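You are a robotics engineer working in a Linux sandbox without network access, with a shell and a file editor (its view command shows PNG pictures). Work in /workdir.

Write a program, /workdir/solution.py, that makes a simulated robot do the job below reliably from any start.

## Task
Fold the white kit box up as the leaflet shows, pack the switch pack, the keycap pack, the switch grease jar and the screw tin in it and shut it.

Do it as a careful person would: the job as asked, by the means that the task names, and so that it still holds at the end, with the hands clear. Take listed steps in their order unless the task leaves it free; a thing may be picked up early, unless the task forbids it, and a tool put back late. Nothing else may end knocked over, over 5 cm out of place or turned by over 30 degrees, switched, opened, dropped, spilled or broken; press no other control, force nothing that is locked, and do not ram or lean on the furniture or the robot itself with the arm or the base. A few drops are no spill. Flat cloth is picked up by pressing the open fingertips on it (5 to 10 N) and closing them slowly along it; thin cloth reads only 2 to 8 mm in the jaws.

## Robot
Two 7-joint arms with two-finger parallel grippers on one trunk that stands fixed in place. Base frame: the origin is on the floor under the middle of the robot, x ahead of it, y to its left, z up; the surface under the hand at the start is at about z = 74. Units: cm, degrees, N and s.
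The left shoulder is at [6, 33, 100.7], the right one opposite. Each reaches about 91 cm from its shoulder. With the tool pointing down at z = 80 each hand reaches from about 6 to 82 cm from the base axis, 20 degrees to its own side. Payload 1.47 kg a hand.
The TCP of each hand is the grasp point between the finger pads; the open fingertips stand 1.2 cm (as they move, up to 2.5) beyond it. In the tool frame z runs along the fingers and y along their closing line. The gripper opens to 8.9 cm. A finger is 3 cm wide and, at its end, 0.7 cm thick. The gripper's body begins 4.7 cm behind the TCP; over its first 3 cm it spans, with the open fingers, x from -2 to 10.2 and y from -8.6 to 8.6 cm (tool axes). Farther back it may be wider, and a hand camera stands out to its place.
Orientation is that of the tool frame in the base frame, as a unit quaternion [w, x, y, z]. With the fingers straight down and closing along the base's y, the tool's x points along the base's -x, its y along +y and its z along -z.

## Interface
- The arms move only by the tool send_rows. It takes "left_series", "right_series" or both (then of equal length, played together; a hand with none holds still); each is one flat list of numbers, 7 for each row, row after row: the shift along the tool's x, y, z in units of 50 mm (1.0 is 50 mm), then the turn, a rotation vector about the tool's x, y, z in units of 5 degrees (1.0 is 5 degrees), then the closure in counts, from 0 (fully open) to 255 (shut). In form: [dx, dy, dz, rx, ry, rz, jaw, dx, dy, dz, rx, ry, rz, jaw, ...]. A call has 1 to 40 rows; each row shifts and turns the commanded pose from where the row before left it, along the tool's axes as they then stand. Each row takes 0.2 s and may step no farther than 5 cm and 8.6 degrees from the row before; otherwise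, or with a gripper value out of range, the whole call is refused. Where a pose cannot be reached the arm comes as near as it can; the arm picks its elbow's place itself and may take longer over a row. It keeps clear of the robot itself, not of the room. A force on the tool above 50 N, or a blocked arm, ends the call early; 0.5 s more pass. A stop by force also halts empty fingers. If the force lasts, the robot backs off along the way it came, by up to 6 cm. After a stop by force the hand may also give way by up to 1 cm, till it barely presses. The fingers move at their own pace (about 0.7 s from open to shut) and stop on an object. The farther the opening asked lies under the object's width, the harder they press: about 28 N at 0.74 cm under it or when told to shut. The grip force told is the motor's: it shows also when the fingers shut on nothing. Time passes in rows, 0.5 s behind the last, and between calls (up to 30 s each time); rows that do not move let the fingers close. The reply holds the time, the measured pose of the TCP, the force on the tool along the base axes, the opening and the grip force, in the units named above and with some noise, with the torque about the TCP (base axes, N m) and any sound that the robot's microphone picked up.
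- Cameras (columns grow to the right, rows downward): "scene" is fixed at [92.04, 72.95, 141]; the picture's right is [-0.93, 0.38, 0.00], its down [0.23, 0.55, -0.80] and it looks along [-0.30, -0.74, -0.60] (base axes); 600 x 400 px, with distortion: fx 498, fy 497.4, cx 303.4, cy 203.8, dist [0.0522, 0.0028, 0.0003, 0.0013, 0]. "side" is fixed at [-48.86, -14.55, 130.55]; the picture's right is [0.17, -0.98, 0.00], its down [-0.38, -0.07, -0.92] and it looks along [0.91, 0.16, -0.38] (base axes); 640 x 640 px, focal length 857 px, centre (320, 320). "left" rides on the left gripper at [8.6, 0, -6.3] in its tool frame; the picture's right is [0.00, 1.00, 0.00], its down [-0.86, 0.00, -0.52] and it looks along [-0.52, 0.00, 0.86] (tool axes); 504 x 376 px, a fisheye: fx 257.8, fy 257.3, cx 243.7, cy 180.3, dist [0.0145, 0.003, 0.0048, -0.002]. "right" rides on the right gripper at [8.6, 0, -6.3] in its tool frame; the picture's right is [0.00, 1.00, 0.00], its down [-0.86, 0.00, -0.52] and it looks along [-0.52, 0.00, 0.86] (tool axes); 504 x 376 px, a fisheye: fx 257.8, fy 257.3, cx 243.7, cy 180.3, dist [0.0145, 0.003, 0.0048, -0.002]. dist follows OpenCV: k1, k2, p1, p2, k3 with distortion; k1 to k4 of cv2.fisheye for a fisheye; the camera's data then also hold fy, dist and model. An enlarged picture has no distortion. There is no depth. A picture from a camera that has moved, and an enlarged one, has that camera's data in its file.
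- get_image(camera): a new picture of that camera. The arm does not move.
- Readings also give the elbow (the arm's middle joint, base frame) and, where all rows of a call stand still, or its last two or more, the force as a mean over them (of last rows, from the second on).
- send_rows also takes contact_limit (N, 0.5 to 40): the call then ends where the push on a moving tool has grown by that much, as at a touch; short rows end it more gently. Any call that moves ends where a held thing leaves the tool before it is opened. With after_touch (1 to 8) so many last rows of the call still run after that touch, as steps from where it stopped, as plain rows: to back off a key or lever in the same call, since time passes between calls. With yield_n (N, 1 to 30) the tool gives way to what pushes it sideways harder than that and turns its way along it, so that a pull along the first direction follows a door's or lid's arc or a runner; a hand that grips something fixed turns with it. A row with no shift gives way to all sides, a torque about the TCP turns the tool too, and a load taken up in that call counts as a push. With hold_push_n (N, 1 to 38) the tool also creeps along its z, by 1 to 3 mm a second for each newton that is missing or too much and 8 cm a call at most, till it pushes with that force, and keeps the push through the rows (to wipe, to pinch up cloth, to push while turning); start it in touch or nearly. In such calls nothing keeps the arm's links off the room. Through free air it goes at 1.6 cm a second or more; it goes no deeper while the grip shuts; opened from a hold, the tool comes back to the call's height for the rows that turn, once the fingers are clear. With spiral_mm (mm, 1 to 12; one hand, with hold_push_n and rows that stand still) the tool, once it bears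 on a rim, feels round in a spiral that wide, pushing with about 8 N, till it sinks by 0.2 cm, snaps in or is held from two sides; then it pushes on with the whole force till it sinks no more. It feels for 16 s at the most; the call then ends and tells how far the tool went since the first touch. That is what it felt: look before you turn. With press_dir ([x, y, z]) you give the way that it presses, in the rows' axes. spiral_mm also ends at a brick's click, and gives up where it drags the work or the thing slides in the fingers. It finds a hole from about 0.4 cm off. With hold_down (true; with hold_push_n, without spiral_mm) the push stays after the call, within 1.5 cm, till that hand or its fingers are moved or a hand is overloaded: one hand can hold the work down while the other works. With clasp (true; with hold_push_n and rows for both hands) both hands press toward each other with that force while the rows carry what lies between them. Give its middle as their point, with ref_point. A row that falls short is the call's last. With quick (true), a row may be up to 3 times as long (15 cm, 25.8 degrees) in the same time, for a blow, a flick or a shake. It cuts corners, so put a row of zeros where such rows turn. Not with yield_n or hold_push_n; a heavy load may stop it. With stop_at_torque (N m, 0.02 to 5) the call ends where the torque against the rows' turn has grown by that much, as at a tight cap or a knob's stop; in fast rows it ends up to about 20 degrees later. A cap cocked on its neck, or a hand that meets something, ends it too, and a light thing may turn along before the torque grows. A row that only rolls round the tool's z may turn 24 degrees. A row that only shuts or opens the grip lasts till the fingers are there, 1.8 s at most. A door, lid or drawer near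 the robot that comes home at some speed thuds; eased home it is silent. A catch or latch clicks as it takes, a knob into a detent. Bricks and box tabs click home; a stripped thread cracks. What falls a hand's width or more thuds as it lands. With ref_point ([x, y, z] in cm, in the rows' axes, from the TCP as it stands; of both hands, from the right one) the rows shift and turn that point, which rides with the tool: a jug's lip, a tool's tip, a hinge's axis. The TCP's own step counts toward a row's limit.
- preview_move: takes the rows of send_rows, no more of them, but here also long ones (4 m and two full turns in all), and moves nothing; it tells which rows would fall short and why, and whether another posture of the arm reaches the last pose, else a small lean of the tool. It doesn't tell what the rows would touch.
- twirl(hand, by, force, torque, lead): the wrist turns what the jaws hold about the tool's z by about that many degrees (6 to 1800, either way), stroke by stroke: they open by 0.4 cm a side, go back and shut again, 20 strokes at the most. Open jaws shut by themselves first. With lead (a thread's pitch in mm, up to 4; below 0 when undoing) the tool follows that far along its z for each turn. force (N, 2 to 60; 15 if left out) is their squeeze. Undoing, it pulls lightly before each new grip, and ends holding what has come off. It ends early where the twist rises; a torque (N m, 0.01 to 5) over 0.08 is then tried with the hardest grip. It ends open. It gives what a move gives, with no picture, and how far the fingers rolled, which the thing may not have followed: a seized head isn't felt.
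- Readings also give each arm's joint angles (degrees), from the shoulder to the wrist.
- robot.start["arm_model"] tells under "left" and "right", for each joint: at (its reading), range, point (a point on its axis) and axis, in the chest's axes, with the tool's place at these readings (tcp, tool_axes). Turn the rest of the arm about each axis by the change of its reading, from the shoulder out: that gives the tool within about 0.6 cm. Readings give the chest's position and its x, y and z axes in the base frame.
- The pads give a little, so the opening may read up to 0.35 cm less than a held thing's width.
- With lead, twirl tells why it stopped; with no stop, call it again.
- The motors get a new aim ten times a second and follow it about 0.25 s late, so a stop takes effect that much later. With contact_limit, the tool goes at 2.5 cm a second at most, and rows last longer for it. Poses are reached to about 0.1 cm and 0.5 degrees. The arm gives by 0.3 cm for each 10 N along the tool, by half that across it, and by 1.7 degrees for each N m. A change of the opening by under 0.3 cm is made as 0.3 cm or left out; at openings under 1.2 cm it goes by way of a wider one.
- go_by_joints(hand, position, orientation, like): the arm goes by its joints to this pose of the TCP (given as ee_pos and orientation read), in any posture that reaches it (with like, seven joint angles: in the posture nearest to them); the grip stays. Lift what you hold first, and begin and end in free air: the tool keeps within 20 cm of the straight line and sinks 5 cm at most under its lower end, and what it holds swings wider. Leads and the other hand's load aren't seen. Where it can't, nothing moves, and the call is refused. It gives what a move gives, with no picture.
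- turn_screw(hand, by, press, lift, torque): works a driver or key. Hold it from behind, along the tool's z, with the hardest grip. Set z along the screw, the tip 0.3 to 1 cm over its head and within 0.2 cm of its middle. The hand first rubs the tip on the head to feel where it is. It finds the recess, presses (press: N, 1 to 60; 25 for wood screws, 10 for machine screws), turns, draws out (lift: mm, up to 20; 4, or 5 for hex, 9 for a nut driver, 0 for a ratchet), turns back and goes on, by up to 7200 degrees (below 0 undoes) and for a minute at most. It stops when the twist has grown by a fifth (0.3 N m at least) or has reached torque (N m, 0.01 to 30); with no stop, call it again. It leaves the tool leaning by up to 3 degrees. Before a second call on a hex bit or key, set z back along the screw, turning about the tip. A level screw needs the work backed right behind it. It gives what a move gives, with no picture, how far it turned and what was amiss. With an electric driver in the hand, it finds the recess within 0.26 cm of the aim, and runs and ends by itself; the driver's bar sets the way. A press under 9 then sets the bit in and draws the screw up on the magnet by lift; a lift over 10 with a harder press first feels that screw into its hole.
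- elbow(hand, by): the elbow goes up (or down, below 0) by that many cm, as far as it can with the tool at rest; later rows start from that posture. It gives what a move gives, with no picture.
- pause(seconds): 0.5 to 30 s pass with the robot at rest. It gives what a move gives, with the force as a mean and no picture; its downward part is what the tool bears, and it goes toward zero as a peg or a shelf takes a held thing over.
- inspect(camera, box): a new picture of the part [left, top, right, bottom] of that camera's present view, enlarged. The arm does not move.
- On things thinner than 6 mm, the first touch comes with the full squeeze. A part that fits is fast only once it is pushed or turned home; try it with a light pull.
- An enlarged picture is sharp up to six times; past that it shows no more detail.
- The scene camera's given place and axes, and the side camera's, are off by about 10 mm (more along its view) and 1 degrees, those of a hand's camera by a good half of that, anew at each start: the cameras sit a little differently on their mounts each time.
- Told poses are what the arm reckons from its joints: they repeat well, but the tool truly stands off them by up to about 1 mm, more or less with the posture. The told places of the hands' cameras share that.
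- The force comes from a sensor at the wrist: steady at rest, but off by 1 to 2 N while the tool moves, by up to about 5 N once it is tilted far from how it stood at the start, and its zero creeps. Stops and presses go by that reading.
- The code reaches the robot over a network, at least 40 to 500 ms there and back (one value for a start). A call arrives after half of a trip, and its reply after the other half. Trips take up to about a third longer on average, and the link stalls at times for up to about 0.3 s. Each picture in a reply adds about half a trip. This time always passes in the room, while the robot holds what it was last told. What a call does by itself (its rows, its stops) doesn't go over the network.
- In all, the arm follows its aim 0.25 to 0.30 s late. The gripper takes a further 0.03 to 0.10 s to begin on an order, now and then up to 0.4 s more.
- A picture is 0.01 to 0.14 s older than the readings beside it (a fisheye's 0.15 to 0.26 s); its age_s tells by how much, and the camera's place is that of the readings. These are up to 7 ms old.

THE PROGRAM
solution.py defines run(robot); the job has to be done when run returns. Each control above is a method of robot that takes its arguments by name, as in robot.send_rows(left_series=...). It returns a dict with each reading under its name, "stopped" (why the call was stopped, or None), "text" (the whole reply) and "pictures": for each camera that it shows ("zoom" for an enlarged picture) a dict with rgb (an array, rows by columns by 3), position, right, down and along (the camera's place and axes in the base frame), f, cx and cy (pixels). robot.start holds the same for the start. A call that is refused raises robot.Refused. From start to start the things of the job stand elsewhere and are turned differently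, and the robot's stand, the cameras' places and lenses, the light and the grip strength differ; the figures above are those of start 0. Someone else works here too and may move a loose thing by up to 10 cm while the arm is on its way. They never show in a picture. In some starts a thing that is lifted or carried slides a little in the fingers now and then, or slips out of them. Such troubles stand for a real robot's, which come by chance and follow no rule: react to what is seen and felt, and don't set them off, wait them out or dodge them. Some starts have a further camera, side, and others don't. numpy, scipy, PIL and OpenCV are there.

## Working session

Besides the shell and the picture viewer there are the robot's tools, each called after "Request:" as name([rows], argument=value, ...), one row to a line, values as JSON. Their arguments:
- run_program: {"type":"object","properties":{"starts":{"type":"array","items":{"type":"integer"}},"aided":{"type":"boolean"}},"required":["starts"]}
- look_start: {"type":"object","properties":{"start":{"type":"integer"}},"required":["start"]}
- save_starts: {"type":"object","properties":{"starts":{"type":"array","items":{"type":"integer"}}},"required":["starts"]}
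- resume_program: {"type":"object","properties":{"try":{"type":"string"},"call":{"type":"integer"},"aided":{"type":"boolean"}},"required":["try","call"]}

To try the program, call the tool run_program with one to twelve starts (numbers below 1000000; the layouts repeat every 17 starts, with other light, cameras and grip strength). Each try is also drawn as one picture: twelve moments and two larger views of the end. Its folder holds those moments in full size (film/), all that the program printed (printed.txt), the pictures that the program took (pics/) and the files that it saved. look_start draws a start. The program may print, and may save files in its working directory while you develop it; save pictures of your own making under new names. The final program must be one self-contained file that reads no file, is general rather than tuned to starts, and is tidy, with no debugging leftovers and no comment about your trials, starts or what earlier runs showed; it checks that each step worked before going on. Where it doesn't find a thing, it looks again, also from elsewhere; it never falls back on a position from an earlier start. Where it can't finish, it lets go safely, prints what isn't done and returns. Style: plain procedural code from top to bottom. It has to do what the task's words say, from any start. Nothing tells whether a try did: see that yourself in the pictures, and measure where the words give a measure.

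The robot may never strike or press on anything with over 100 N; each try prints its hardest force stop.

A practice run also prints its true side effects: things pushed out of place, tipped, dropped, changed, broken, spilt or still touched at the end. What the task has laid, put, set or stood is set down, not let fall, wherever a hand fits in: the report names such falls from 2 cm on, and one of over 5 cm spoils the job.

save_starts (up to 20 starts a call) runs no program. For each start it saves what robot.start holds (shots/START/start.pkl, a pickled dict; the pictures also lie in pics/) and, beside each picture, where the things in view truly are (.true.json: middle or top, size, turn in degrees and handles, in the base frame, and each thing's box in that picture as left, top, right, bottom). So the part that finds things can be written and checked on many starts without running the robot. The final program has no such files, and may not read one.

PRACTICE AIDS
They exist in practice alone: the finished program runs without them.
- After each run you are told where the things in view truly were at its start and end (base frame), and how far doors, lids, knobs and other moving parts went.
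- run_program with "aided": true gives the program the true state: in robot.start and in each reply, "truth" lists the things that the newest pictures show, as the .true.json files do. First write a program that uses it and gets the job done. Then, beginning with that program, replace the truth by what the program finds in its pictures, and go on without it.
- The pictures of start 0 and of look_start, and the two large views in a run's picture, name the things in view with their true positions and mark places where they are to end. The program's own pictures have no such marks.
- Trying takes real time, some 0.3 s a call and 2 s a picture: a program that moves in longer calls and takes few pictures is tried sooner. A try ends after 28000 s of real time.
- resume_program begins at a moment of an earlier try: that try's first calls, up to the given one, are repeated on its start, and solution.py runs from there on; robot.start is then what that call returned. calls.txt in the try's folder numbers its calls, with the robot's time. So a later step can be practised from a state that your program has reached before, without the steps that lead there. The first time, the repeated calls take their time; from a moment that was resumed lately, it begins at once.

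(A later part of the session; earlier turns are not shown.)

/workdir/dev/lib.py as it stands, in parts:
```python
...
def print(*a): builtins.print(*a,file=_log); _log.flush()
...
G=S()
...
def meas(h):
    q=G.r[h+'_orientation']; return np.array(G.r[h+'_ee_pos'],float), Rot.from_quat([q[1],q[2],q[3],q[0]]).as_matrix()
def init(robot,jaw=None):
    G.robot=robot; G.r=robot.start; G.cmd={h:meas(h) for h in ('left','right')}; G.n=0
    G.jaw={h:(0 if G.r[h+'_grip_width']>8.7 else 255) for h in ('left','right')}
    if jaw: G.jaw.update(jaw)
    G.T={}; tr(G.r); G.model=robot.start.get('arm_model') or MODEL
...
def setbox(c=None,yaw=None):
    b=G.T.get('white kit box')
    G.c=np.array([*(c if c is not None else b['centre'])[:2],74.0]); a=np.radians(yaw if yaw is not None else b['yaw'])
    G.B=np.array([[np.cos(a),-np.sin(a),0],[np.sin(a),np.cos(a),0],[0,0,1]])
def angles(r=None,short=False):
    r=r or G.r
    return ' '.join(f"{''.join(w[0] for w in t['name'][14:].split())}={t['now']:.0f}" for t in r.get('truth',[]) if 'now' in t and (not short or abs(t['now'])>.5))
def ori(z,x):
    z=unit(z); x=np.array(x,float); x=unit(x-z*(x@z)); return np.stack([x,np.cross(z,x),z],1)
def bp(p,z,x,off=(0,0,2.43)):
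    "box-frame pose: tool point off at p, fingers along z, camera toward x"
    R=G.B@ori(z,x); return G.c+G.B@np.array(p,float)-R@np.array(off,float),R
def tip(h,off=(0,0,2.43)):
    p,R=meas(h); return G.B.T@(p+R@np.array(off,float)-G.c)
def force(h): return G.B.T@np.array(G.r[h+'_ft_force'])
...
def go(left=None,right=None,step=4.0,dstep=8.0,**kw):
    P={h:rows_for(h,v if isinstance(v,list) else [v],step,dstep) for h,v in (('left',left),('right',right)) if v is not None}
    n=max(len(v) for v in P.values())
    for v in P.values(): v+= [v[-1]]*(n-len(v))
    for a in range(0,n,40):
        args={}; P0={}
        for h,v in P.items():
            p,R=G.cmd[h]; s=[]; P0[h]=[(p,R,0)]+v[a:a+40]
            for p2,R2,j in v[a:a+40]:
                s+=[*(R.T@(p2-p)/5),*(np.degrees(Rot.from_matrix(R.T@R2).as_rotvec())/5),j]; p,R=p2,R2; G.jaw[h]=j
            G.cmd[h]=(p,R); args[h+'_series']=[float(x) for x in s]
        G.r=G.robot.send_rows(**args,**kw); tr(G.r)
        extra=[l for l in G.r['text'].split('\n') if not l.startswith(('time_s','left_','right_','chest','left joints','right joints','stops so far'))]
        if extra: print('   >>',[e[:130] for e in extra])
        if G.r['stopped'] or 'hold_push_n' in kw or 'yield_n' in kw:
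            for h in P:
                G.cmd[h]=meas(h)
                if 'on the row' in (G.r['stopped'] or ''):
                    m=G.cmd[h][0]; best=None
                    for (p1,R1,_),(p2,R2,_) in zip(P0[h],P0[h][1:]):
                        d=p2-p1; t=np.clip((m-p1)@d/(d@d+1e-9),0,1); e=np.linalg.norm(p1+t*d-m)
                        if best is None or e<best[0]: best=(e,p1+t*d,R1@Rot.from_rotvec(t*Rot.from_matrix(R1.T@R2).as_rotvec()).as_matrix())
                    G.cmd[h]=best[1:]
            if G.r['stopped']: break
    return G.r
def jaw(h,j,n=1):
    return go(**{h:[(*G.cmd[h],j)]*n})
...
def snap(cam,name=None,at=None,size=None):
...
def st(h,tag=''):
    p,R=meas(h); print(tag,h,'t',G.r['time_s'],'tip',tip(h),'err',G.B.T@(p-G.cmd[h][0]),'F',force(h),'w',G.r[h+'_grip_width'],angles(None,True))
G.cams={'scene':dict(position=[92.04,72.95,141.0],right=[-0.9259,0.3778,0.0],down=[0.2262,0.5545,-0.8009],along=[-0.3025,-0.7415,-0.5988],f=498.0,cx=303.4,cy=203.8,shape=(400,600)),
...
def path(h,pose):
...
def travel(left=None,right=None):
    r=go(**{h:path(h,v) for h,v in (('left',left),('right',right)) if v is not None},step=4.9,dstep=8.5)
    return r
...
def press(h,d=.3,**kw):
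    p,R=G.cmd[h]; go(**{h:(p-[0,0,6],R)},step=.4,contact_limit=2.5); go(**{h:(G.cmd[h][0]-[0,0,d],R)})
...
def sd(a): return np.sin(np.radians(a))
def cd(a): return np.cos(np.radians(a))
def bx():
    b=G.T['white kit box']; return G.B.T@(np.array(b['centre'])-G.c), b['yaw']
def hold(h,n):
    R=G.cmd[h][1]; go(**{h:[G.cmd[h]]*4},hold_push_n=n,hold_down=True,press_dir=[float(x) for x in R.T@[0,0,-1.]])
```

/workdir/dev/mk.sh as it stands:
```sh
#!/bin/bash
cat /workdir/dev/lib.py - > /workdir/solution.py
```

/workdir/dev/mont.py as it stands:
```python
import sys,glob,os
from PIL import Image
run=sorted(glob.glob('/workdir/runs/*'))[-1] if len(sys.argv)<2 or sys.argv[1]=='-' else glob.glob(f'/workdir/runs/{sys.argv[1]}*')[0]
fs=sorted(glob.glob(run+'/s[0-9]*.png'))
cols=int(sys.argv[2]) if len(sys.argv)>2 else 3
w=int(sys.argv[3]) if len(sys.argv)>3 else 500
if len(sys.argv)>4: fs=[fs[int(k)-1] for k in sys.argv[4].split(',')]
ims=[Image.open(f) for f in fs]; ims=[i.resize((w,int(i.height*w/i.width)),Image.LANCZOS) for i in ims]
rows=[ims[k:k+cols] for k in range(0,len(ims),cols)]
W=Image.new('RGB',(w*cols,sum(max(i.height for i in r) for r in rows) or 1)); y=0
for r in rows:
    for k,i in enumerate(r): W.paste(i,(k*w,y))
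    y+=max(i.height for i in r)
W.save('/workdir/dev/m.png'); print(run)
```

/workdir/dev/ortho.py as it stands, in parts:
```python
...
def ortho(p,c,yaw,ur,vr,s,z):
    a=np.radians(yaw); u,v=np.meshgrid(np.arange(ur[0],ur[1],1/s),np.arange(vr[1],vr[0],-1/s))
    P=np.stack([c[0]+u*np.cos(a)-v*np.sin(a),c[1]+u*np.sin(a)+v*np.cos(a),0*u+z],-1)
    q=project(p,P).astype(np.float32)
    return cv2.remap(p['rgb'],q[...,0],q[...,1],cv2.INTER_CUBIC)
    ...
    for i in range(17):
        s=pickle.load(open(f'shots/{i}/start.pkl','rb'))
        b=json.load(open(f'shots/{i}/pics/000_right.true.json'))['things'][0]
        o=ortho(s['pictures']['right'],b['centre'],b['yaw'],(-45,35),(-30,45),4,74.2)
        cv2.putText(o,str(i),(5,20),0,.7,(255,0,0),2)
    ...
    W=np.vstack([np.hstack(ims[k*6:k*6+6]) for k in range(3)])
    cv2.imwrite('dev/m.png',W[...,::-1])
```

```bash
cd /workdir; python3 - <<'E'
s=open('/workdir/dev/lib.py').read()
s=s.replace("""    n=max(len(v) for v in P.values())
""","""    moving=list(P)
    if 'hold_push_n' not in kw:
        for h in ('left','right'): P.setdefault(h,[(*G.cmd[h],G.jaw[h])])
    n=max(len(v) for v in P.values())
""").replace("""            for h in P:
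                G.cmd[h]=meas(h)""","""            for h in moving:
                G.cmd[h]=meas(h)""").replace("if extra: print","extra=[e for e in extra if 'as much as was asked' not in e]\n        if extra: print")
s=s.replace("'err',G.B.T@(p-G.cmd[h][0]),","").replace("'t',G.r['time_s'],","")
open('/workdir/dev/lib.py','w').write(s)
E
dev/mk.sh <<'E'
def run(robot):
    init(robot); setbox(yaw=-122.8)
    D=(0,0,-1)
    go(left=[(*G.cmd['left'],160)])
    zl=(0.4,0,-0.92)
    travel(left=bp((-6,0,15),zl,(-1,0,0)))
    go(left=bp((-6,0,2),zl,(-1,0,0))); press('left',1.0); st('left'); print(bx())
    x=(0,-1,0); tl=2
    z=(-sd(tl),0,-cd(tl)); off=(0,4.445*np.sign(ori(z,x)[0,1]),1.2)
    def P(u,h): return bp((u,0,h),z,x,off)
    def s(tag): print(tag,'pad',tip('right',off),'F',force('right'),force('left'),angles(None,True),bx()[0][:2])
    travel(right=P(16,3)); go(right=P(16,1)); press('right',0); s('table')
    h0=tip('right',off)[2]+.02
    for u in (15.3,15.0,14.8,14.6,14.4):
        go(right=[P(u,h0)]*2,step=.3); s(u)
    L=4.25
    for a in (3,6,10,15,20,30,40,50):
        go(right=[P(10.15+L*cd(a)+a*.004,h0+L*sd(a))]*2,step=.3); s(a)
    snap('side','50',(12,0,3),18)
    for seq in ((12.5,),(12,11.5,11,10.5,10.3),(9.8,9.3),(9,8.6),(8.2,7.8),(7.4,7.0)):
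        for u in seq:
            go(right=[P(u,3.0)]*3,step=.4); s(u)
        go(right=P(15,3),step=1); s('released')
        G.r=robot.pause(seconds=5); s('5s')
    for k in range(3):
        G.r=robot.pause(seconds=30); s('30s')
    snap('side','',(8,0,3),24)
E
```

```text
(no output)
```

Request:
run_program(starts=[0], aided=true)

```text
start 0: the program ran to its end; ended at 202 s after 53 calls; force stops 0; side effects: parts box is still touched; picture: runs/010_start0/film.png
truly, at the start (base frame, cm): white kit box middle [52.8, -9.9, 74.1], turned -123.0 degrees; switch pack middle [75.5, 6.0, 74.9], turned 62.0 degrees; white kit box inside top [53.0, -10.0, 74.3], turned -123.0 degrees; keycap pack middle [67.8, 19.0, 74.8], turned 1.0 degrees; switch grease jar middle [58.3, 11.6, 75.0], turned -107.0 degrees; screw tin middle [72.2, 11.8, 74.8], turned -147.0 degrees; white kit box right side middle [46.0, -20.5, 74.1], turned to 0.0 degrees (shut 90.0, open 0.0); white kit box right front ear middle [38.7, -15.8, 74.1], turned to -0.0 degrees (shut 90.0, open 0.0); white kit box right back ear middle [53.2, -25.1, 74.1], turned to 0.0 degrees (shut 90.0, open 0.0); white kit box front wall middle [45.6, -5.3, 74.1], turned to -0.0 degrees (shut 90.0, open 0.0); white kit box wall top middle [43.3, -3.8, 74.1], turned to -0.0 degrees (shut 90.0, open 0.0); white kit box inner wall middle [41.0, -2.4, 74.1], turned to -0.0 degrees (shut 90.0, open 0.0); white kit box back wall middle [60.0, -14.6, 74.1], turned to -0.0 degrees (shut 90.0, open 0.0); white kit box left front ear middle [52.2, 5.3, 74.1], turned to -0.0 degrees (shut 90.0, open 0.0); white kit box right lid wing middle [60.9, -28.7, 74.1], turned to 0.0 degrees (shut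 90.0, open 0.0); white kit box lid middle [66.8, -18.9, 74.1], turned to -0.0 degrees (shut 90.0, open 0.0)
truly, at the end (base frame, cm): white kit box middle [53.1, -9.5, 74.1], turned -123.0 degrees; switch pack middle [75.5, 6.0, 74.9], turned 62.0 degrees; white kit box inside top [53.3, -9.6, 74.3], turned -123.0 degrees; keycap pack middle [67.8, 19.0, 74.8], turned 1.0 degrees; switch grease jar middle [58.3, 11.6, 75.0], turned -107.0 degrees; screw tin middle [72.2, 11.8, 74.8], turned -147.0 degrees; white kit box right side middle [46.3, -20.1, 74.2], turned to 0.6 degrees (shut 90.0, open 0.0); white kit box left side middle [60.0, 1.0, 74.2], turned to 0.0 degrees (shut 90.0, open 0.0); white kit box right back ear middle [53.5, -24.7, 74.2], turned to -0.0 degrees (shut 90.0, open 0.0); white kit box right front ear middle [39.0, -15.3, 74.2], turned to -0.0 degrees (shut 90.0, open 0.0); white kit box left back ear middle [67.1, -3.6, 74.2], turned to 0.0 degrees (shut 90.0, open 0.0); white kit box back wall middle [60.3, -14.2, 74.1], turned to 0.0 degrees (shut 90.0, open 0.0); white kit box front wall middle [45.9, -4.9, 74.1], turned to 0.0 degrees (shut 90.0, open 0.0); white kit box left front ear middle [52.6, 5.8, 74.2], turned to -0.0 degrees (shut 90.0, open 0.0); white kit box wall top middle [43.6, -3.4, 74.2], turned to -0.0 degrees (shut 90.0, open 0.0); white kit box inner wall middle [41.4, -1.9, 74.2], turned to -0.0 degrees (shut 90.0, open 0.0)
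truly, parts that move: white kit box right side turns from 90 (shut) to 0 (open) degrees: 0 at the start, 0 to 1 on the way, 0.6 at the end; white kit box right front ear turns from 90 (shut) to 0 (open) degrees: -0 at the start, -0 to -0 on the way, -0 at the end; white kit box right back ear turns from 90 (shut) to 0 (open) degrees: 0 at the start, 0 to 0 on the way, -0 at the end; white kit box front wall turns from 90 (shut) to 0 (open) degrees: -0 at the start, -0 to -0 on the way, 0 at the end; white kit box wall top turns from 90 (shut) to 0 (open) degrees: -0 at the start, -0 to -0 on the way, -0 at the end; white kit box inner wall turns from 90 (shut) to 0 (open) degrees: -0 at the start, -0 to -0 on the way, -0 at the end; white kit box back wall turns from 90 (shut) to 0 (open) degrees: -0 at the start, -0 to -0 on the way, 0 at the end; white kit box left front ear turns from 90 (shut) to 0 (open) degrees: -0 at the start, -0 to -0 on the way, -0 at the end
```

```bash
cd /workdir; python3 dev/mont.py - 2 500; cat runs/010*/log.txt | cut -c1-170
```

```text
/workdir/runs/010_start0
 left tip [-5.97  0.1   0.92] F [ 0.67 -4.92 14.5 ] w 3.38 
(array([0. , 0. , 0.1]), -123.0)
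table pad [16.01 -0.01  0.03] F [ 0.22 -0.34  0.3 ] [-0.28 -0.3   1.5 ]  [0.08 0.05]
15.3 pad [15.27 -0.05  0.04] F [ 0.3  -0.28  0.1 ] [-0.11 -0.19  1.5 ]  [0.08 0.05]
15.0 pad [15.01 -0.01  0.05] F [ 0.16 -0.25  0.1 ] [-0.17 -0.11  1.3 ]  [0.08 0.05]
14.8 pad [14.84 -0.05  0.05] F [ 2.02 -0.    0.4 ] [-0.22 -0.02  1.4 ]  [-0.05  0.08]
14.6 pad [14.58 -0.01  0.05] F [ 0.85 -0.4   0.7 ] [0.03 0.14 1.5 ]  [-0.33  0.14]
14.4 pad [14.42 -0.02  0.02] F [1.61 0.09 0.4 ] [-0.28 -0.3   1.8 ]  [-0.5   0.04]
3 pad [14.4  -0.03  0.3 ] F [-0.17 -0.11  0.2 ] [-0.56 -0.24  1.5 ] rs=1 [-0.5   0.04]
6 pad [14.4  -0.03  0.46] F [ 0.14 -0.03  0.  ] [-0.67 -0.43  1.5 ] rs=1 [-0.5   0.04]
10 pad [14.42 -0.01  0.73] F [-0.05  0.08 -0.1 ] [-0.62 -0.52  1.4 ] rs=1 [-0.5   0.04]
15 pad [14.28 -0.02  1.12] F [ 0.05 -0.08 -0.3 ] [-0.62 -0.52  1.3 ] rs=1 [-0.5   0.04]
20 pad [14.28 -0.02  1.51] F [ 0.11 -0.17 -0.1 ] [-0.59 -0.38  1.7 ] rs=1 [-0.5   0.04]
30 pad [13.89  0.03  2.18] F [-0.08 -0.05  0.  ] [-0.59 -0.38  1.4 ] rs=1 [-0.5   0.04]
40 pad [13.56  0.05  2.76] F [ 0.14 -0.03 -0.1 ] [-0.25 -0.16  1.5 ] rs=1 [-0.5   0.04]
50 pad [13.04  0.03  3.29] F [0.  0.  0.2] [-0.5  -0.33  1.6 ] rs=1 [-0.5   0.04]
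snap 1 50 rs=1 ls=0 rbe=0 rfe=0 lbe=0 lfe=0 fw=0 bw=0 wt=-0 iw=-0
12.5 pad [12.49 -0.02  3.02] F [ 0.14 -0.03  0.1 ] [-0.42 -0.27  1.5 ] rs=1 [-0.5   0.04]
released pad [14.92 -0.04  2.98] F [-0.11 -0.19  0.3 ] [-0.64 -0.3   1.4 ] rs=1 [-0.5   0.04]
5s pad [14.93 -0.04  2.98] F [-0.22 -0.02  0.3 ] [-0.44 -0.05  1.5 ] rs=1 [-0.5   0.04]
12 pad [12.01 -0.01  3.02] F [ 0.08 -0.31  0.2 ] [-0.28  0.06  1.5 ] rs=1 [-0.5   0.04]
11.5 pad [11.52  0.01  3.05] F [-0.11 -0.19  0.2 ] [-0.28  0.06  1.6 ] rs=1 [-0.5   0.04]
11 pad [11.07  0.03  3.04] F [0.  0.  0.1] [-0.22 -0.02  1.5 ] rs=1 [-0.5   0.04]
10.5 pad [10.51  0.03  3.03] F [-0.11 -0.19  0.2 ] [-0.33  0.14  1.6 ] rs=1 [-0.5   0.04]
10.3 pad [10.3  -0.02  3.03] F [0.  0.  0.1] [-0.05  0.08  1.5 ] rs=1 [-0.5   0.04]
released pad [14.95 -0.06  3.03] F [-0.06 -0.28  0.1 ] [-0.31 -0.08  1.5 ] rs=1 [-0.5   0.04]
5s pad [14.95 -0.06  3.  ] F [-0.23 -0.38  0.2 ] [-0.19  0.11  1.4 ] rs=1 [-0.5   0.04]
9.8 pad [ 9.81 -0.03  3.04] F [-0.08 -0.05  0.  ] [-0.16  0.25  1.4 ] rs=1 [-0.5   0.04]
9.3 pad [ 9.33 -0.01  3.05] F [ 0.11 -0.17  0.5 ] [-0.16  0.25  1.6 ] rs=1 [-0.5   0.04]
released pad [15.03 -0.02  2.96] F [-0.28 -0.3   0.1 ] [-0.11  0.17  1.5 ] rs=1 [-0.5   0.04]
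5s pad [15.01  0.    2.96] F [-0.03 -0.14  0.4 ] [-0.22  0.34  1.5 ] rs=1 [-0.5   0.04]
9 pad [ 9.01 -0.01  3.09] F [ 0.11 -0.17  0.3 ] [-0.16  0.25  1.5 ] rs=1 [-0.5   0.04]
8.6 pad [8.57 0.03 3.09] F [ 0.05 -0.08  0.3 ] [-0.3   0.28  1.5 ] rs=1 [-0.5   0.04]
released pad [14.99 -0.    3.06] F [-0.03 -0.14  0.1 ] [-0.22  0.34  1.5 ] rs=1 [-0.5   0.04]
5s pad [14.98 -0.02  3.05] F [0.  0.  0.1] [-0.13  0.39  1.6 ] rs=1 [-0.5   0.04]
8.2 pad [ 8.22 -0.02  3.14] F [0.08 0.05 0.1 ] [-0.08  0.31  1.7 ] rs=1 [-0.5   0.04]
7.8 pad [ 7.78 -0.01  3.14] F [ 0.05 -0.08  0.3 ] [-0.02  0.22  1.6 ] rs=1 [-0.5   0.04]
released pad [15.09 -0.05  3.09] F [ 0.33 -0.14 -0.2 ] [-0.35  0.37  1.4 ] rs=1 [-0.5   0.04]
5s pad [15.03 -0.06  3.1 ] F [ 0.05 -0.08  0.4 ] [-0.36  0.01  1.6 ] rs=1 [-0.5   0.04]
7.4 pad [7.37 0.03 3.23] F [0.03 0.14 0.3 ] [-0.11  0.17  1.6 ] rs=1 [-0.5   0.04]
7.0 pad [6.96 0.03 3.24] F [ 0.05 -0.08  0.2 ] [-0.13  0.39  1.5 ] rs=1 [-0.5   0.04]
released pad [14.96 -0.04  3.14] F [0.06 0.28 0.3 ] [-0.22  0.34  1.8 ] rs=1 [-0.5   0.04]
5s pad [14.93 -0.03  3.13] F [-0.05  0.44  0.3 ] [-0.27  0.42  1.6 ] rs=1 [-0.5   0.04]
30s pad [14.93 -0.03  3.13] F [0.2  0.25 0.4 ] [-0.41  0.45  1.4 ] rs=1 [-0.5   0.04]
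30s pad [14.93 -0.03  3.13] F [0.23 0.38 0.3 ] [-0.22  0.34  1.6 ] rs=1 [-0.5   0.04]
30s pad [14.93 -0.03  3.13] F [0.06 0.28 0.4 ] [-0.1   0.53  1.8 ] rs=1 [-0.5   0.04]
snap 2  rs=1 ls=0 rbe=-0 rfe=-0 lbe=0 bw=0 fw=0 lfe=-0 wt=-0 iw=-0
```

```bash
cd /workdir; python3 - <<'E'
s=open('/workdir/dev/lib.py').read()
s=s.replace("""    if 'hold_push_n' not in kw:
        for h in ('left','right'): P.setdefault(h,[(*G.cmd[h],G.jaw[h])])
""","")
open('/workdir/dev/lib.py','w').write(s)
E
dev/mk.sh <<'E'
def run(robot):
    init(robot); setbox(yaw=-122.8)
    D=(0,0,-1)
    go(left=[(*G.cmd['left'],160)])
    zl=(0.4,0,-0.92)
    travel(left=bp((-6,0,15),zl,(-1,0,0)))
    go(left=bp((-6,0,2),zl,(-1,0,0))); press('left',0.2); hold('left',20); st('left'); print(bx())
    x=(0,-1,0); tl=2
    z=(-sd(tl),0,-cd(tl)); off=(0,4.445*np.sign(ori(z,x)[0,1]),1.2)
    def P(u,h): return bp((u,0,h),z,x,off)
    def s(tag): print(tag,'pad',tip('right',off),'F',force('right'),angles(None,True),bx()[0][:2])
    travel(right=P(16,3)); go(right=P(16,1)); press('right',0); s('table')
    h0=tip('right',off)[2]+.02
    for u in (15.3,15.0,14.8,14.6,14.4):
        go(right=[P(u,h0)]*2,step=.3); s(u)
    L=4.25
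    for a in (3,6,10,15,20,30,40,50):
        go(right=[P(10.15+L*cd(a)+a*.004,h0+L*sd(a))]*2,step=.3); s(a)
    snap('side','50',(12,0,3),18)
    if G.T['right side']['now']<20: return
    for seq in ((12.5,),(12,11.5,11,10.5,10.3),(9.8,9.3),(9,8.6),(8.2,7.8),(7.4,7.0)):
        for u in seq:
            go(right=[P(u,3.0)]*3,step=.4); s(u)
        go(right=P(15,3),step=1); s('released')
    for k in range(2):
        G.r=robot.pause(seconds=15); s('15s')
    snap('side','',(8,0,3),24)
E
```

```text
(no output)
```

Request:
run_program(starts=[0], aided=true)

```text
start 0: the program ran to its end; ended at 35 s after 24 calls; force stops 0; side effects: parts box is still touched; picture: runs/011_start0/film.png
truly, at the start (base frame, cm): white kit box middle [52.8, -9.9, 74.1], turned -123.0 degrees; switch pack middle [75.5, 6.0, 74.9], turned 62.0 degrees; white kit box inside top [53.0, -10.0, 74.3], turned -123.0 degrees; keycap pack middle [67.8, 19.0, 74.8], turned 1.0 degrees; switch grease jar middle [58.3, 11.6, 75.0], turned -107.0 degrees; screw tin middle [72.2, 11.8, 74.8], turned -147.0 degrees; white kit box right side middle [46.0, -20.5, 74.1], turned to 0.0 degrees (shut 90.0, open 0.0); white kit box right front ear middle [38.7, -15.8, 74.1], turned to -0.0 degrees (shut 90.0, open 0.0); white kit box right back ear middle [53.2, -25.1, 74.1], turned to 0.0 degrees (shut 90.0, open 0.0); white kit box front wall middle [45.6, -5.3, 74.1], turned to -0.0 degrees (shut 90.0, open 0.0); white kit box wall top middle [43.3, -3.8, 74.1], turned to -0.0 degrees (shut 90.0, open 0.0); white kit box inner wall middle [41.0, -2.4, 74.1], turned to -0.0 degrees (shut 90.0, open 0.0); white kit box back wall middle [60.0, -14.6, 74.1],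 turned to -0.0 degrees (shut 90.0, open 0.0); white kit box left front ear middle [52.2, 5.3, 74.1], turned to -0.0 degrees (shut 90.0, open 0.0); white kit box right lid wing middle [60.9, -28.7, 74.1], turned to 0.0 degrees (shut 90.0, open 0.0); white kit box lid middle [66.8, -18.9, 74.1], turned to -0.0 degrees (shut 90.0, open 0.0)
truly, at the end (base frame, cm): white kit box middle [52.9, -10.0, 74.1], turned -123.0 degrees; switch pack middle [75.5, 6.0, 74.9], turned 62.0 degrees; white kit box inside top [53.0, -10.0, 74.3], turned -123.0 degrees; keycap pack middle [67.8, 19.0, 74.8], turned 1.0 degrees; switch grease jar middle [58.3, 11.6, 75.0], turned -107.0 degrees; screw tin middle [72.2, 11.8, 74.8], turned -147.0 degrees; white kit box right side middle [46.1, -20.5, 74.2], turned to 2.2 degrees (shut 90.0, open 0.0); white kit box left side middle [59.7, 0.6, 74.1], turned to 0.1 degrees (shut 90.0, open 0.0); white kit box right front ear middle [38.8, -15.8, 74.2], turned to -0.0 degrees (shut 90.0, open 0.0); white kit box right back ear middle [53.3, -25.1, 74.2], turned to 0.0 degrees (shut 90.0, open 0.0); white kit box left back ear middle [66.8, -4.0, 74.2], turned to 0.0 degrees (shut 90.0, open 0.0); white kit box left front ear middle [52.3, 5.3, 74.2], turned to 0.0 degrees (shut 90.0, open 0.0); white kit box back wall middle [60.1, -14.6, 74.1], turned to 0.1 degrees (shut 90.0, open 0.0); white kit box front wall middle [45.7, -5.3, 74.2], turned to 0.0 degrees (shut 90.0, open 0.0); white kit box wall top middle [43.4, -3.8, 74.2], turned to -0.0 degrees (shut 90.0, open 0.0); white kit box inner wall middle [41.1, -2.4, 74.2], turned to -0.0 degrees (shut 90.0, open 0.0)
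truly, parts that move: white kit box right side turns from 90 (shut) to 0 (open) degrees: 0 at the start, 0 to 14.7 on the way, 2.2 at the end; white kit box right front ear turns from 90 (shut) to 0 (open) degrees: -0 at the start, -0 to -0 on the way, -0 at the end; white kit box right back ear turns from 90 (shut) to 0 (open) degrees: 0 at the start, 0 to 0 on the way, 0 at the end; white kit box front wall turns from 90 (shut) to 0 (open) degrees: -0 at the start, -0 to -0 on the way, 0 at the end; white kit box wall top turns from 90 (shut) to 0 (open) degrees: -0 at the start, -0 to -0 on the way, -0 at the end; white kit box inner wall turns from 90 (shut) to 0 (open) degrees: -0 at the start, -0 to -0 on the way, -0 at the end; white kit box back wall turns from 90 (shut) to 0 (open) degrees: -0 at the start, -0 to 0.1 on the way, 0.1 at the end; white kit box left front ear turns from 90 (shut) to 0 (open) degrees: -0 at the start, -0 to -0 on the way, 0 at the end
```

```bash
cd /workdir; python3 dev/mont.py - 2 500; cat runs/011*/log.txt | cut -c1-170
```

```text
/workdir/runs/011_start0
 left tip [-5.98  0.1   0.89] F [ 0.13 -7.77 20.5 ] w 3.49 
(array([0.08, 0.05, 0.1 ]), -123.0)
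table pad [16.   -0.03  0.04] F [ 0.02 -0.22  0.2 ]  [0.08 0.05]
15.3 pad [15.28 -0.01  0.04] F [-0.87 -0.68  1.1 ]  [0.08 0.05]
15.0 pad [14.97 -0.02  0.04] F [-0.03 -0.14  0.1 ]  [0.08 0.05]
14.8 pad [14.94 -0.04  0.03] F [ 2.56 -1.2   2.5 ]  [0.08 0.05]
14.6 pad [14.93 -0.05  0.03] F [ 5.42 -1.03  2.4 ]  [0.08 0.05]
14.4 pad [14.93 -0.02  0.04] F [ 8.89 -1.05  3.8 ]  [0.03 0.14]
3 pad [14.93 -0.02  0.08] F [ 7.68  0.07 -0.2 ]  [0.03 0.14]
6 pad [14.9  -0.03  0.32] F [ 7.41  0.5  -0.5 ] rs=4 [0.03 0.14]
10 pad [14.89 -0.05  0.6 ] F [ 7.02  0.36 -0.4 ] rs=7 [0.03 0.14]
15 pad [14.79  0.    0.94] F [ 6.99  0.22 -0.9 ] rs=11 [0.03 0.14]
20 pad [14.71 -0.02  1.3 ] F [ 7.02  0.36 -1.3 ] rs=15 [0.03 0.14]
30 pad [13.93 -0.04  2.17] F [0.22 0.02 0.1 ] rs=2 [0.03 0.14]
40 pad [13.56  0.02  2.81] F [-0.05  0.08  0.1 ] rs=2 [0.03 0.14]
50 pad [13.09  0.    3.29] F [-0.08 -0.05  0.  ] rs=2 [0.03 0.14]
snap 1 50 rs=2 ls=0 rfe=-0 rbe=0 lbe=0 lfe=0 bw=0 fw=0 wt=-0 iw=-0
```

```bash
cd /workdir; dev/mk.sh <<'E'
def run(robot):
    init(robot); setbox(yaw=-122.8)
    D=(0,0,-1)
    go(left=[(*G.cmd['left'],160)])
    zl=(0.4,0,-0.92)
    travel(left=bp((-6,0,15),zl,(-1,0,0)))
    go(left=bp((-6,0,2),zl,(-1,0,0))); press('left',0.2); hold('left',25); st('left'); print(bx())
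    x=(0,-1,0); tl=2
    z=(-sd(tl),0,-cd(tl)); off=(0,4.445*np.sign(ori(z,x)[0,1]),1.2)
    def P(u,h): return bp((u,0,h),z,x,off)
    def s(tag): print(tag,'pad',tip('right',off),'F',force('right'),angles(None,True),bx()[0][:2])
    travel(right=P(16,3)); go(right=P(16,1)); press('right',0); s('table')
    h0=tip('right',off)[2]+.02
    go(right=[P(14.1,h0)]*2,step=.3); s('in')
    for a in (10,20,30,40,50):
        go(right=[P(10.15+4.85*cd(b)-.9*cd(b),h0+4.85*sd(b)-.3*sd(b)+.1) for b in (a-6,a-3,a,a)],step=.3); s(a)
    go(right=P(15.5,4.5),step=1); s('released')
    if G.T['right side']['now']<15: return
    go(right=P(15.5,1.0),step=1)
    for seq in (((14,1.3),(13,2),(12.5,2.5)),(12,11,10.3),(9.8,9.3),(9,8.6),(8.2,7.8),(7.4,7.0)):
        for u in seq:
            go(right=[P(*u) if isinstance(u,tuple) else P(u,3.0)]*3,step=.4); s(u)
        go(right=P(14.5,2.5),step=1); s('released')
    for k in range(2):
        G.r=robot.pause(seconds=15); s('15s')
    snap('side','',(8,0,3),24)
E
```

```text
(no output)
```

Request:
run_program(starts=[0], aided=true)

```text
start 0: the program ran to its end; ended at 107 s after 41 calls; force stops 0; side effects: parts box is still touched; picture: runs/012_start0/film.png
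truly, at the start (base frame, cm): white kit box middle [52.8, -9.9, 74.1], turned -123.0 degrees; switch pack middle [75.5, 6.0, 74.9], turned 62.0 degrees; white kit box inside top [53.0, -10.0, 74.3], turned -123.0 degrees; keycap pack middle [67.8, 19.0, 74.8], turned 1.0 degrees; switch grease jar middle [58.3, 11.6, 75.0], turned -107.0 degrees; screw tin middle [72.2, 11.8, 74.8], turned -147.0 degrees; white kit box right side middle [46.0, -20.5, 74.1], turned to 0.0 degrees (shut 90.0, open 0.0); white kit box right front ear middle [38.7, -15.8, 74.1], turned to -0.0 degrees (shut 90.0, open 0.0); white kit box right back ear middle [53.2, -25.1, 74.1], turned to 0.0 degrees (shut 90.0, open 0.0); white kit box front wall middle [45.6, -5.3, 74.1], turned to -0.0 degrees (shut 90.0, open 0.0); white kit box wall top middle [43.3, -3.8, 74.1], turned to -0.0 degrees (shut 90.0, open 0.0); white kit box inner wall middle [41.0, -2.4, 74.1], turned to -0.0 degrees (shut 90.0, open 0.0); white kit box back wall middle [60.0, -14.6, 74.1], turned to -0.0 degrees (shut 90.0, open 0.0); white kit box left front ear middle [52.2, 5.3, 74.1], turned to -0.0 degrees (shut 90.0, open 0.0); white kit box right lid wing middle [60.9, -28.7, 74.1], turned to 0.0 degrees (shut 90.0, open 0.0); white kit box lid middle [66.8, -18.9, 74.1], turned to -0.0 degrees (shut 90.0, open 0.0)
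truly, at the end (base frame, cm): white kit box middle [53.1, -10.0, 74.1], turned -123.0 degrees; switch pack middle [75.5, 6.0, 74.9], turned 62.0 degrees; white kit box inside top [53.2, -10.1, 74.3], turned -123.0 degrees; keycap pack middle [67.8, 19.0, 74.8], turned 1.0 degrees; switch grease jar middle [58.3, 11.6, 75.0], turned -107.0 degrees; screw tin middle [72.2, 11.8, 74.8], turned -147.0 degrees; white kit box right side middle [46.4, -20.4, 75.2], turned to 26.1 degrees (shut 90.0, open 0.0); white kit box left side middle [59.9, 0.6, 74.2], turned to 0.1 degrees (shut 90.0, open 0.0); white kit box right front ear middle [39.1, -15.6, 75.2], turned to -0.0 degrees (shut 90.0, open 0.0); white kit box right back ear middle [53.6, -24.9, 75.2], turned to 0.0 degrees (shut 90.0, open 0.0); white kit box left back ear middle [67.0, -4.1, 74.2], turned to 0.1 degrees (shut 90.0, open 0.0); white kit box left front ear middle [52.5, 5.3, 74.2], turned to 0.0 degrees (shut 90.0, open 0.0); white kit box back wall middle [60.3, -14.6, 74.1], turned to 0.1 degrees (shut 90.0, open 0.0); white kit box front wall middle [45.9, -5.4, 74.2], turned to 0.0 degrees (shut 90.0, open 0.0); white kit box wall top middle [43.6, -3.9, 74.2], turned to -0.0 degrees (shut 90.0, open 0.0); white kit box inner wall middle [41.3, -2.4, 74.2], turned to -0.0 degrees (shut 90.0, open 0.0)
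truly, parts that move: white kit box right side turns from 90 (shut) to 0 (open) degrees: 0 at the start, 0 to 56.5 on the way, 26.1 at the end; white kit box right front ear turns from 90 (shut) to 0 (open) degrees: -0 at the start, -0 to -0 on the way, -0 at the end; white kit box right back ear turns from 90 (shut) to 0 (open) degrees: 0 at the start, 0 to 0 on the way, 0 at the end; white kit box front wall turns from 90 (shut) to 0 (open) degrees: -0 at the start, -0 to -0 on the way, 0 at the end; white kit box wall top turns from 90 (shut) to 0 (open) degrees: -0 at the start, -0 to -0 on the way, -0 at the end; white kit box inner wall turns from 90 (shut) to 0 (open) degrees: -0 at the start, -0 to -0 on the way, -0 at the end; white kit box back wall turns from 90 (shut) to 0 (open) degrees: -0 at the start, -0 to 0.1 on the way, 0.1 at the end; white kit box left front ear turns from 90 (shut) to 0 (open) degrees: -0 at the start, -0 to -0 on the way, 0 at the end
```

```bash
cd /workdir; python3 dev/mont.py - 2 500; cat runs/012*/log.txt | cut -c1-170
```

```text
/workdir/runs/012_start0
 left tip [-5.97  0.14  0.87] F [  1.12 -10.23  25.3 ] w 3.53 
(array([0.08, 0.05, 0.1 ]), -123.0)
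table pad [16.02 -0.01  0.05] F [-0.11 -0.19  0.1 ]  [0.08 0.05]
in pad [14.91 -0.03  0.03] F [14.05 -2.6   6.9 ]  [0.03 0.14]
10 pad [14.82  0.01  0.76] F [11.14  1.35  0.1 ] rs=9 [0.03 0.14]
20 pad [14.66  0.01  1.51] F [10.64 -0.64 -0.2 ] rs=18 [-0.05  0.08]
30 pad [14.2  -0.02  2.4 ] F [10.21  0.4   2.2 ] rs=29 [-0.05  0.08]
40 pad [13.71  0.01  3.09] F [ 9.37 -0.15  3.7 ] rs=40 [-0.05  0.08]
50 pad [13.1  -0.01  3.72] F [ 7.01 -0.72  3.4 ] rs=50 [-0.05  0.08]
released pad [15.5   0.07  4.52] F [ 0.05 -0.08  0.1 ] rs=21 [-0.05  0.08]
(14, 1.3) pad [14.52  0.    1.2 ] F [ 9.56 -2.28  3.3 ] rs=22 [-0.11  0.17]
(13, 2) pad [13.27  0.12  2.09] F [6.16 0.4  3.1 ] rs=49 [-0.11  0.17]
(12.5, 2.5) pad [12.77  0.12  2.51] F [5.28 0.31 2.5 ] rs=56 [-0.11  0.17]
released pad [14.46  0.08  2.52] F [ 0.05 -0.08 -0.2 ] rs=26 [-0.11  0.17]
12 pad [11.94 -0.01  3.01] F [0.08 0.05 0.1 ] rs=26 [-0.11  0.17]
11 pad [11.01  0.08  2.99] F [ 0.02 -0.22  0.  ] rs=26 [-0.11  0.17]
10.3 pad [10.31  0.06  3.05] F [ 0.13 -0.39  0.2 ] rs=26 [-0.11  0.17]
released pad [14.48  0.07  2.53] F [-0.05  0.08 -0.1 ] rs=26 [-0.11  0.17]
9.8 pad [9.77 0.07 3.02] F [ 0.14 -0.03  0.1 ] rs=26 [-0.11  0.17]
9.3 pad [9.33 0.06 3.01] F [-0.06 -0.28  0.1 ] rs=26 [-0.11  0.17]
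released pad [14.48  0.02  2.54] F [ 0.08 -0.31  0.2 ] rs=26 [-0.11  0.17]
9 pad [9.04 0.01 3.05] F [ 0.05 -0.08  0.3 ] rs=26 [-0.02  0.22]
8.6 pad [8.69 0.05 3.07] F [ 0.16 -0.25  0.3 ] rs=26 [-0.02  0.22]
released pad [14.6   0.04  2.55] F [-0.03 -0.14  0.1 ] rs=26 [-0.02  0.22]
8.2 pad [8.37 0.02 3.04] F [ 0.11 -0.17  0.1 ] rs=26 [-0.02  0.22]
7.8 pad [8.   0.06 3.09] F [ 0.05 -0.08  0.3 ] rs=26 [-0.02  0.22]
released pad [14.69  0.04  2.52] F [0.03 0.14 0.  ] rs=26 [-0.02  0.22]
7.4 pad [7.46 0.05 2.95] F [ 0.08 -0.31  0.1 ] rs=26 [-0.02  0.22]
7.0 pad [7.06 0.04 2.98] F [0.22 0.02 0.3 ] rs=26 [-0.02  0.22]
released pad [14.6   0.06  2.48] F [-0.11 -0.19  0.2 ] rs=26 [-0.02  0.22]
15s pad [14.59  0.07  2.48] F [-0.03 -0.14  0.2 ] rs=26 [-0.02  0.22]
15s pad [14.59  0.07  2.48] F [-0.05  0.08  0.1 ] rs=26 [-0.02  0.22]
snap 1  rs=26 ls=0 rfe=-0 rbe=0 lbe=0 lfe=0 bw=0 fw=0 wt=-0 iw=-0
```

```bash
cd /workdir; dev/mk.sh <<'E'
def run(robot):
    init(robot,dict(left=160)); setbox(c=(53.1,-10),yaw=-122.8)
    x=(0,-1,0); tl=2
    z=(-sd(tl),0,-cd(tl)); off=(0,4.445*np.sign(ori(z,x)[0,1]),1.2)
    def P(u,h): return bp((u,0,h),z,x,off)
    def s(tag): print(tag,'pad',tip('right',off),'F',force('right'),angles(None,True),bx()[0][:2])
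    go(right=P(15.5,2.5)); go(right=P(15.5,.5),step=1)
    def Q(a):
        if a<=90: return P(10.15+4.85*cd(a)+.15*sd(a)-.25,max(.5,4.85*sd(a)-1.6))
        return P(10.15+3.6*cd(a)+.15*sd(a)-.25,3.6*sd(a)+.15-.15*cd(a))
    last=26
    for a in (70,90,105,120,130,140,150):
        go(right=[Q(b) for b in np.arange(last,a,5)]+[Q(a)]*3,step=.5); s(a)
        go(right=[Q(b) for b in np.arange(a,a-65,-5)],step=1); s('released'); last=a-60
        if a==120:
            go(right=[Q(b) for b in np.arange(last,95,5)]+[Q(95)]*3,step=.5); s('again95')
            go(right=[Q(b) for b in np.arange(95,55,-5)],step=1); s('released')
    for k in range(3):
        G.r=robot.pause(seconds=15); s('15s')
    snap('side','',(8,0,3),24)
E
```

```text
(no output)
```

Request:
resume_program(try="012_start0", call=38, aided=true)

```text
start 0: the program ran to its end; ended at 182 s after 22 calls; force stops 0; side effects: parts box is still touched; parts box right side is still touched; picture: runs/013_start0/film.png
truly, at the start (base frame, cm): white kit box middle [52.8, -9.9, 74.1], turned -123.0 degrees; switch pack middle [75.5, 6.0, 74.9], turned 62.0 degrees; white kit box inside top [53.0, -10.0, 74.3], turned -123.0 degrees; keycap pack middle [67.8, 19.0, 74.8], turned 1.0 degrees; switch grease jar middle [58.3, 11.6, 75.0], turned -107.0 degrees; screw tin middle [72.2, 11.8, 74.8], turned -147.0 degrees; white kit box right side middle [46.0, -20.5, 74.1], turned to 0.0 degrees (shut 90.0, open 0.0); white kit box right front ear middle [38.7, -15.8, 74.1], turned to -0.0 degrees (shut 90.0, open 0.0); white kit box right back ear middle [53.2, -25.1, 74.1], turned to 0.0 degrees (shut 90.0, open 0.0); white kit box front wall middle [45.6, -5.3, 74.1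], turned to -0.0 degrees (shut 90.0, open 0.0); white kit box wall top middle [43.3, -3.8, 74.1], turned to -0.0 degrees (shut 90.0, open 0.0); white kit box inner wall middle [41.0, -2.4, 74.1], turned to -0.0 degrees (shut 90.0, open 0.0); white kit box back wall middle [60.0, -14.6, 74.1], turned to -0.0 degrees (shut 90.0, open 0.0); white kit box left front ear middle [52.2, 5.3, 74.1], turned to -0.0 degrees (shut 90.0, open 0.0); white kit box right lid wing middle [60.9, -28.7, 74.1], turned to 0.0 degrees (shut 90.0, open 0.0); white kit box lid middle [66.8, -18.9, 74.1], turned to -0.0 degrees (shut 90.0, open 0.0)
truly, at the end (base frame, cm): white kit box middle [53.2, -10.0, 74.1], turned -123.0 degrees; switch pack middle [75.5, 6.0, 74.9], turned 62.0 degrees; white kit box inside top [53.3, -10.1, 74.3], turned -123.0 degrees; keycap pack middle [67.8, 19.0, 74.8], turned 1.0 degrees; switch grease jar middle [58.3, 11.6, 75.0], turned -107.0 degrees; screw tin middle [72.2, 11.8, 74.8], turned -147.0 degrees; white kit box right side middle [47.8, -18.4, 76.6], turned to 94.6 degrees (shut 90.0, open 0.0); white kit box left side middle [60.0, 0.5, 74.2], turned to 0.1 degrees (shut 90.0, open 0.0); white kit box right back ear middle [54.7, -23.3, 76.6], turned to -7.1 degrees (shut 90.0, open 0.0); white kit box right front ear middle [40.2, -14.0, 76.6], turned to -7.1 degrees (shut 90.0, open 0.0); white kit box left back ear middle [67.1, -4.1, 74.2], turned to 0.1 degrees (shut 90.0, open 0.0); white kit box left front ear middle [52.6, 5.3, 74.2], turned to 0.0 degrees (shut 90.0, open 0.0); white kit box front wall middle [45.9, -5.4, 74.2], turned to 0.0 degrees (shut 90.0, open 0.0); white kit box back wall middle [60.4, -14.7, 74.1],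 turned to 0.1 degrees (shut 90.0, open 0.0); white kit box wall top middle [43.6, -3.9, 74.2], turned to -0.0 degrees (shut 90.0, open 0.0); white kit box inner wall middle [41.4, -2.4, 74.2], turned to -0.0 degrees (shut 90.0, open 0.0)
truly, parts that move: white kit box right side turns from 90 (shut) to 0 (open) degrees: 0 at the start, 0 to 144 on the way, 94.6 at the end; white kit box right front ear turns from 90 (shut) to 0 (open) degrees: -0 at the start, -20.2 to -0 on the way, -7.1 at the end; white kit box right back ear turns from 90 (shut) to 0 (open) degrees: 0 at the start, -20.1 to 0 on the way, -7.1 at the end; white kit box front wall turns from 90 (shut) to 0 (open) degrees: -0 at the start, -0 to -0 on the way, 0 at the end; white kit box wall top turns from 90 (shut) to 0 (open) degrees: -0 at the start, -0 to -0 on the way, -0 at the end; white kit box inner wall turns from 90 (shut) to 0 (open) degrees: -0 at the start, -0 to -0 on the way, -0 at the end; white kit box back wall turns from 90 (shut) to 0 (open) degrees: -0 at the start, -0 to 0.1 on the way, 0.1 at the end; white kit box left front ear turns from 90 (shut) to 0 (open) degrees: -0 at the start, -0 to -0 on the way, 0 at the end
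```

```bash
cd /workdir; python3 dev/mont.py - 2 500; cat runs/013*/log.txt | cut -c1-170
```

```text
/workdir/runs/013_start0
70 pad [11.81  0.02  2.98] F [ 3.29 -0.86  1.2 ] rs=70 [ 0.05 -0.08]
released pad [14.72 -0.    0.5 ] F [ 0.05 -0.08  0.1 ] rs=34 [ 0.05 -0.08]
90 pad [10.17  0.02  3.26] F [3.36 0.14 0.2 ] rs=92 [0. 0.]
released pad [14.21  0.03  0.79] F [0.  0.  0.3] rs=46 [0. 0.]
105 pad [ 9.3  -0.04  3.58] F [ 3.34 -0.94 -0.4 ] rs=106 [0. 0.]
released pad [13.45 -0.01  1.86] F [0.03 0.14 0.2 ] rs=54 [0. 0.]
120 pad [ 8.31 -0.01  3.32] F [ 3.13 -0.24  0.1 ] rs=121 [0. 0.]
released pad [12.41  0.02  2.58] F [-0.31 -0.08  0.  ] rs=63 [0. 0.]
again95 pad [9.76 0.02 3.7 ] F [1.48 0.84 0.2 ] rs=98 [0. 0.]
released pad [12.42 -0.07  2.54] F [-0.13  0.39  0.3 ] rs=63 [0. 0.]
130 pad [ 7.73 -0.02  2.97] F [2.67 0.29 1.3 ] rs=131 [0. 0.]
released pad [11.62 -0.05  2.91] F [0.31 0.44 0.3 ] rs=73 [0. 0.]
140 pad [ 7.39 -0.09  2.69] F [ 4.74 -1.82  5.  ] rs=138 rbe=-6 rfe=-6 [0. 0.]
released pad [10.84 -0.08  3.04] F [0.25 0.16 0.3 ] rs=82 rbe=-1 rfe=-1 [0. 0.]
150 pad [ 7.1  -0.07  2.38] F [ 8.19 -3.29  9.  ] rs=144 rbe=-20 rfe=-20 [0. 0.]
released pad [10.07  0.    3.17] F [0.76 0.49 0.5 ] rs=94 rbe=-7 rfe=-7 [0. 0.]
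15s pad [10.03 -0.01  3.16] F [1.01 0.65 0.2 ] rs=95 rbe=-7 rfe=-7 [0. 0.]
15s pad [10.03 -0.01  3.17] F [0.9  0.82 0.3 ] rs=95 rbe=-7 rfe=-7 [0. 0.]
15s pad [10.03 -0.01  3.17] F [0.81 0.4  0.4 ] rs=95 rbe=-7 rfe=-7 [0. 0.]
snap 1  rs=95 ls=0 rbe=-7 rfe=-7 lbe=0 lfe=0 fw=0 bw=0 wt=-0 iw=-0
```

```bash
cd /workdir; cat > dev/o3.py <<'E'
import sys; sys.path.insert(0,'dev')
from ortho import *
ims=[]
for i in range(17):
    s=pickle.load(open(f'shots/{i}/start.pkl','rb'))
    S=2.8
    def O(c): return ortho(s['pictures'][c],[0,0],-90,(-45,65),(0,110),S,74.0)
    a=O('right'); b=O('left'); c=O('scene')
    def green(o):
        f=o.astype(float); return (f[...,1]>1.18*f[...,0]+4)&(f[...,1]>40)
    o=c.copy()
    for k in (b,a):
        m=green(k)&~green(o); o[m]=k[m]
    o=np.ascontiguousarray(o)
    def px(x,y): return int((45-y)*S),int((110-x)*S)
    for y,col in ((33,(255,0,0)),(-33,(0,0,255))):
        cv2.circle(o,px(6,y),4,col,-1); cv2.circle(o,px(6,y),int(70*S),col,1)
    cv2.putText(o,str(i),(5,20),0,.7,(255,0,0),2); ims.append(o)
ims.append(ims[0]*0)
cv2.imwrite('dev/m.png',np.vstack([np.hstack(ims[k*6:k*6+6]) for k in range(3)])[...,::-1])
E
python3 dev/o3.py
```

```text
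(no output)
```

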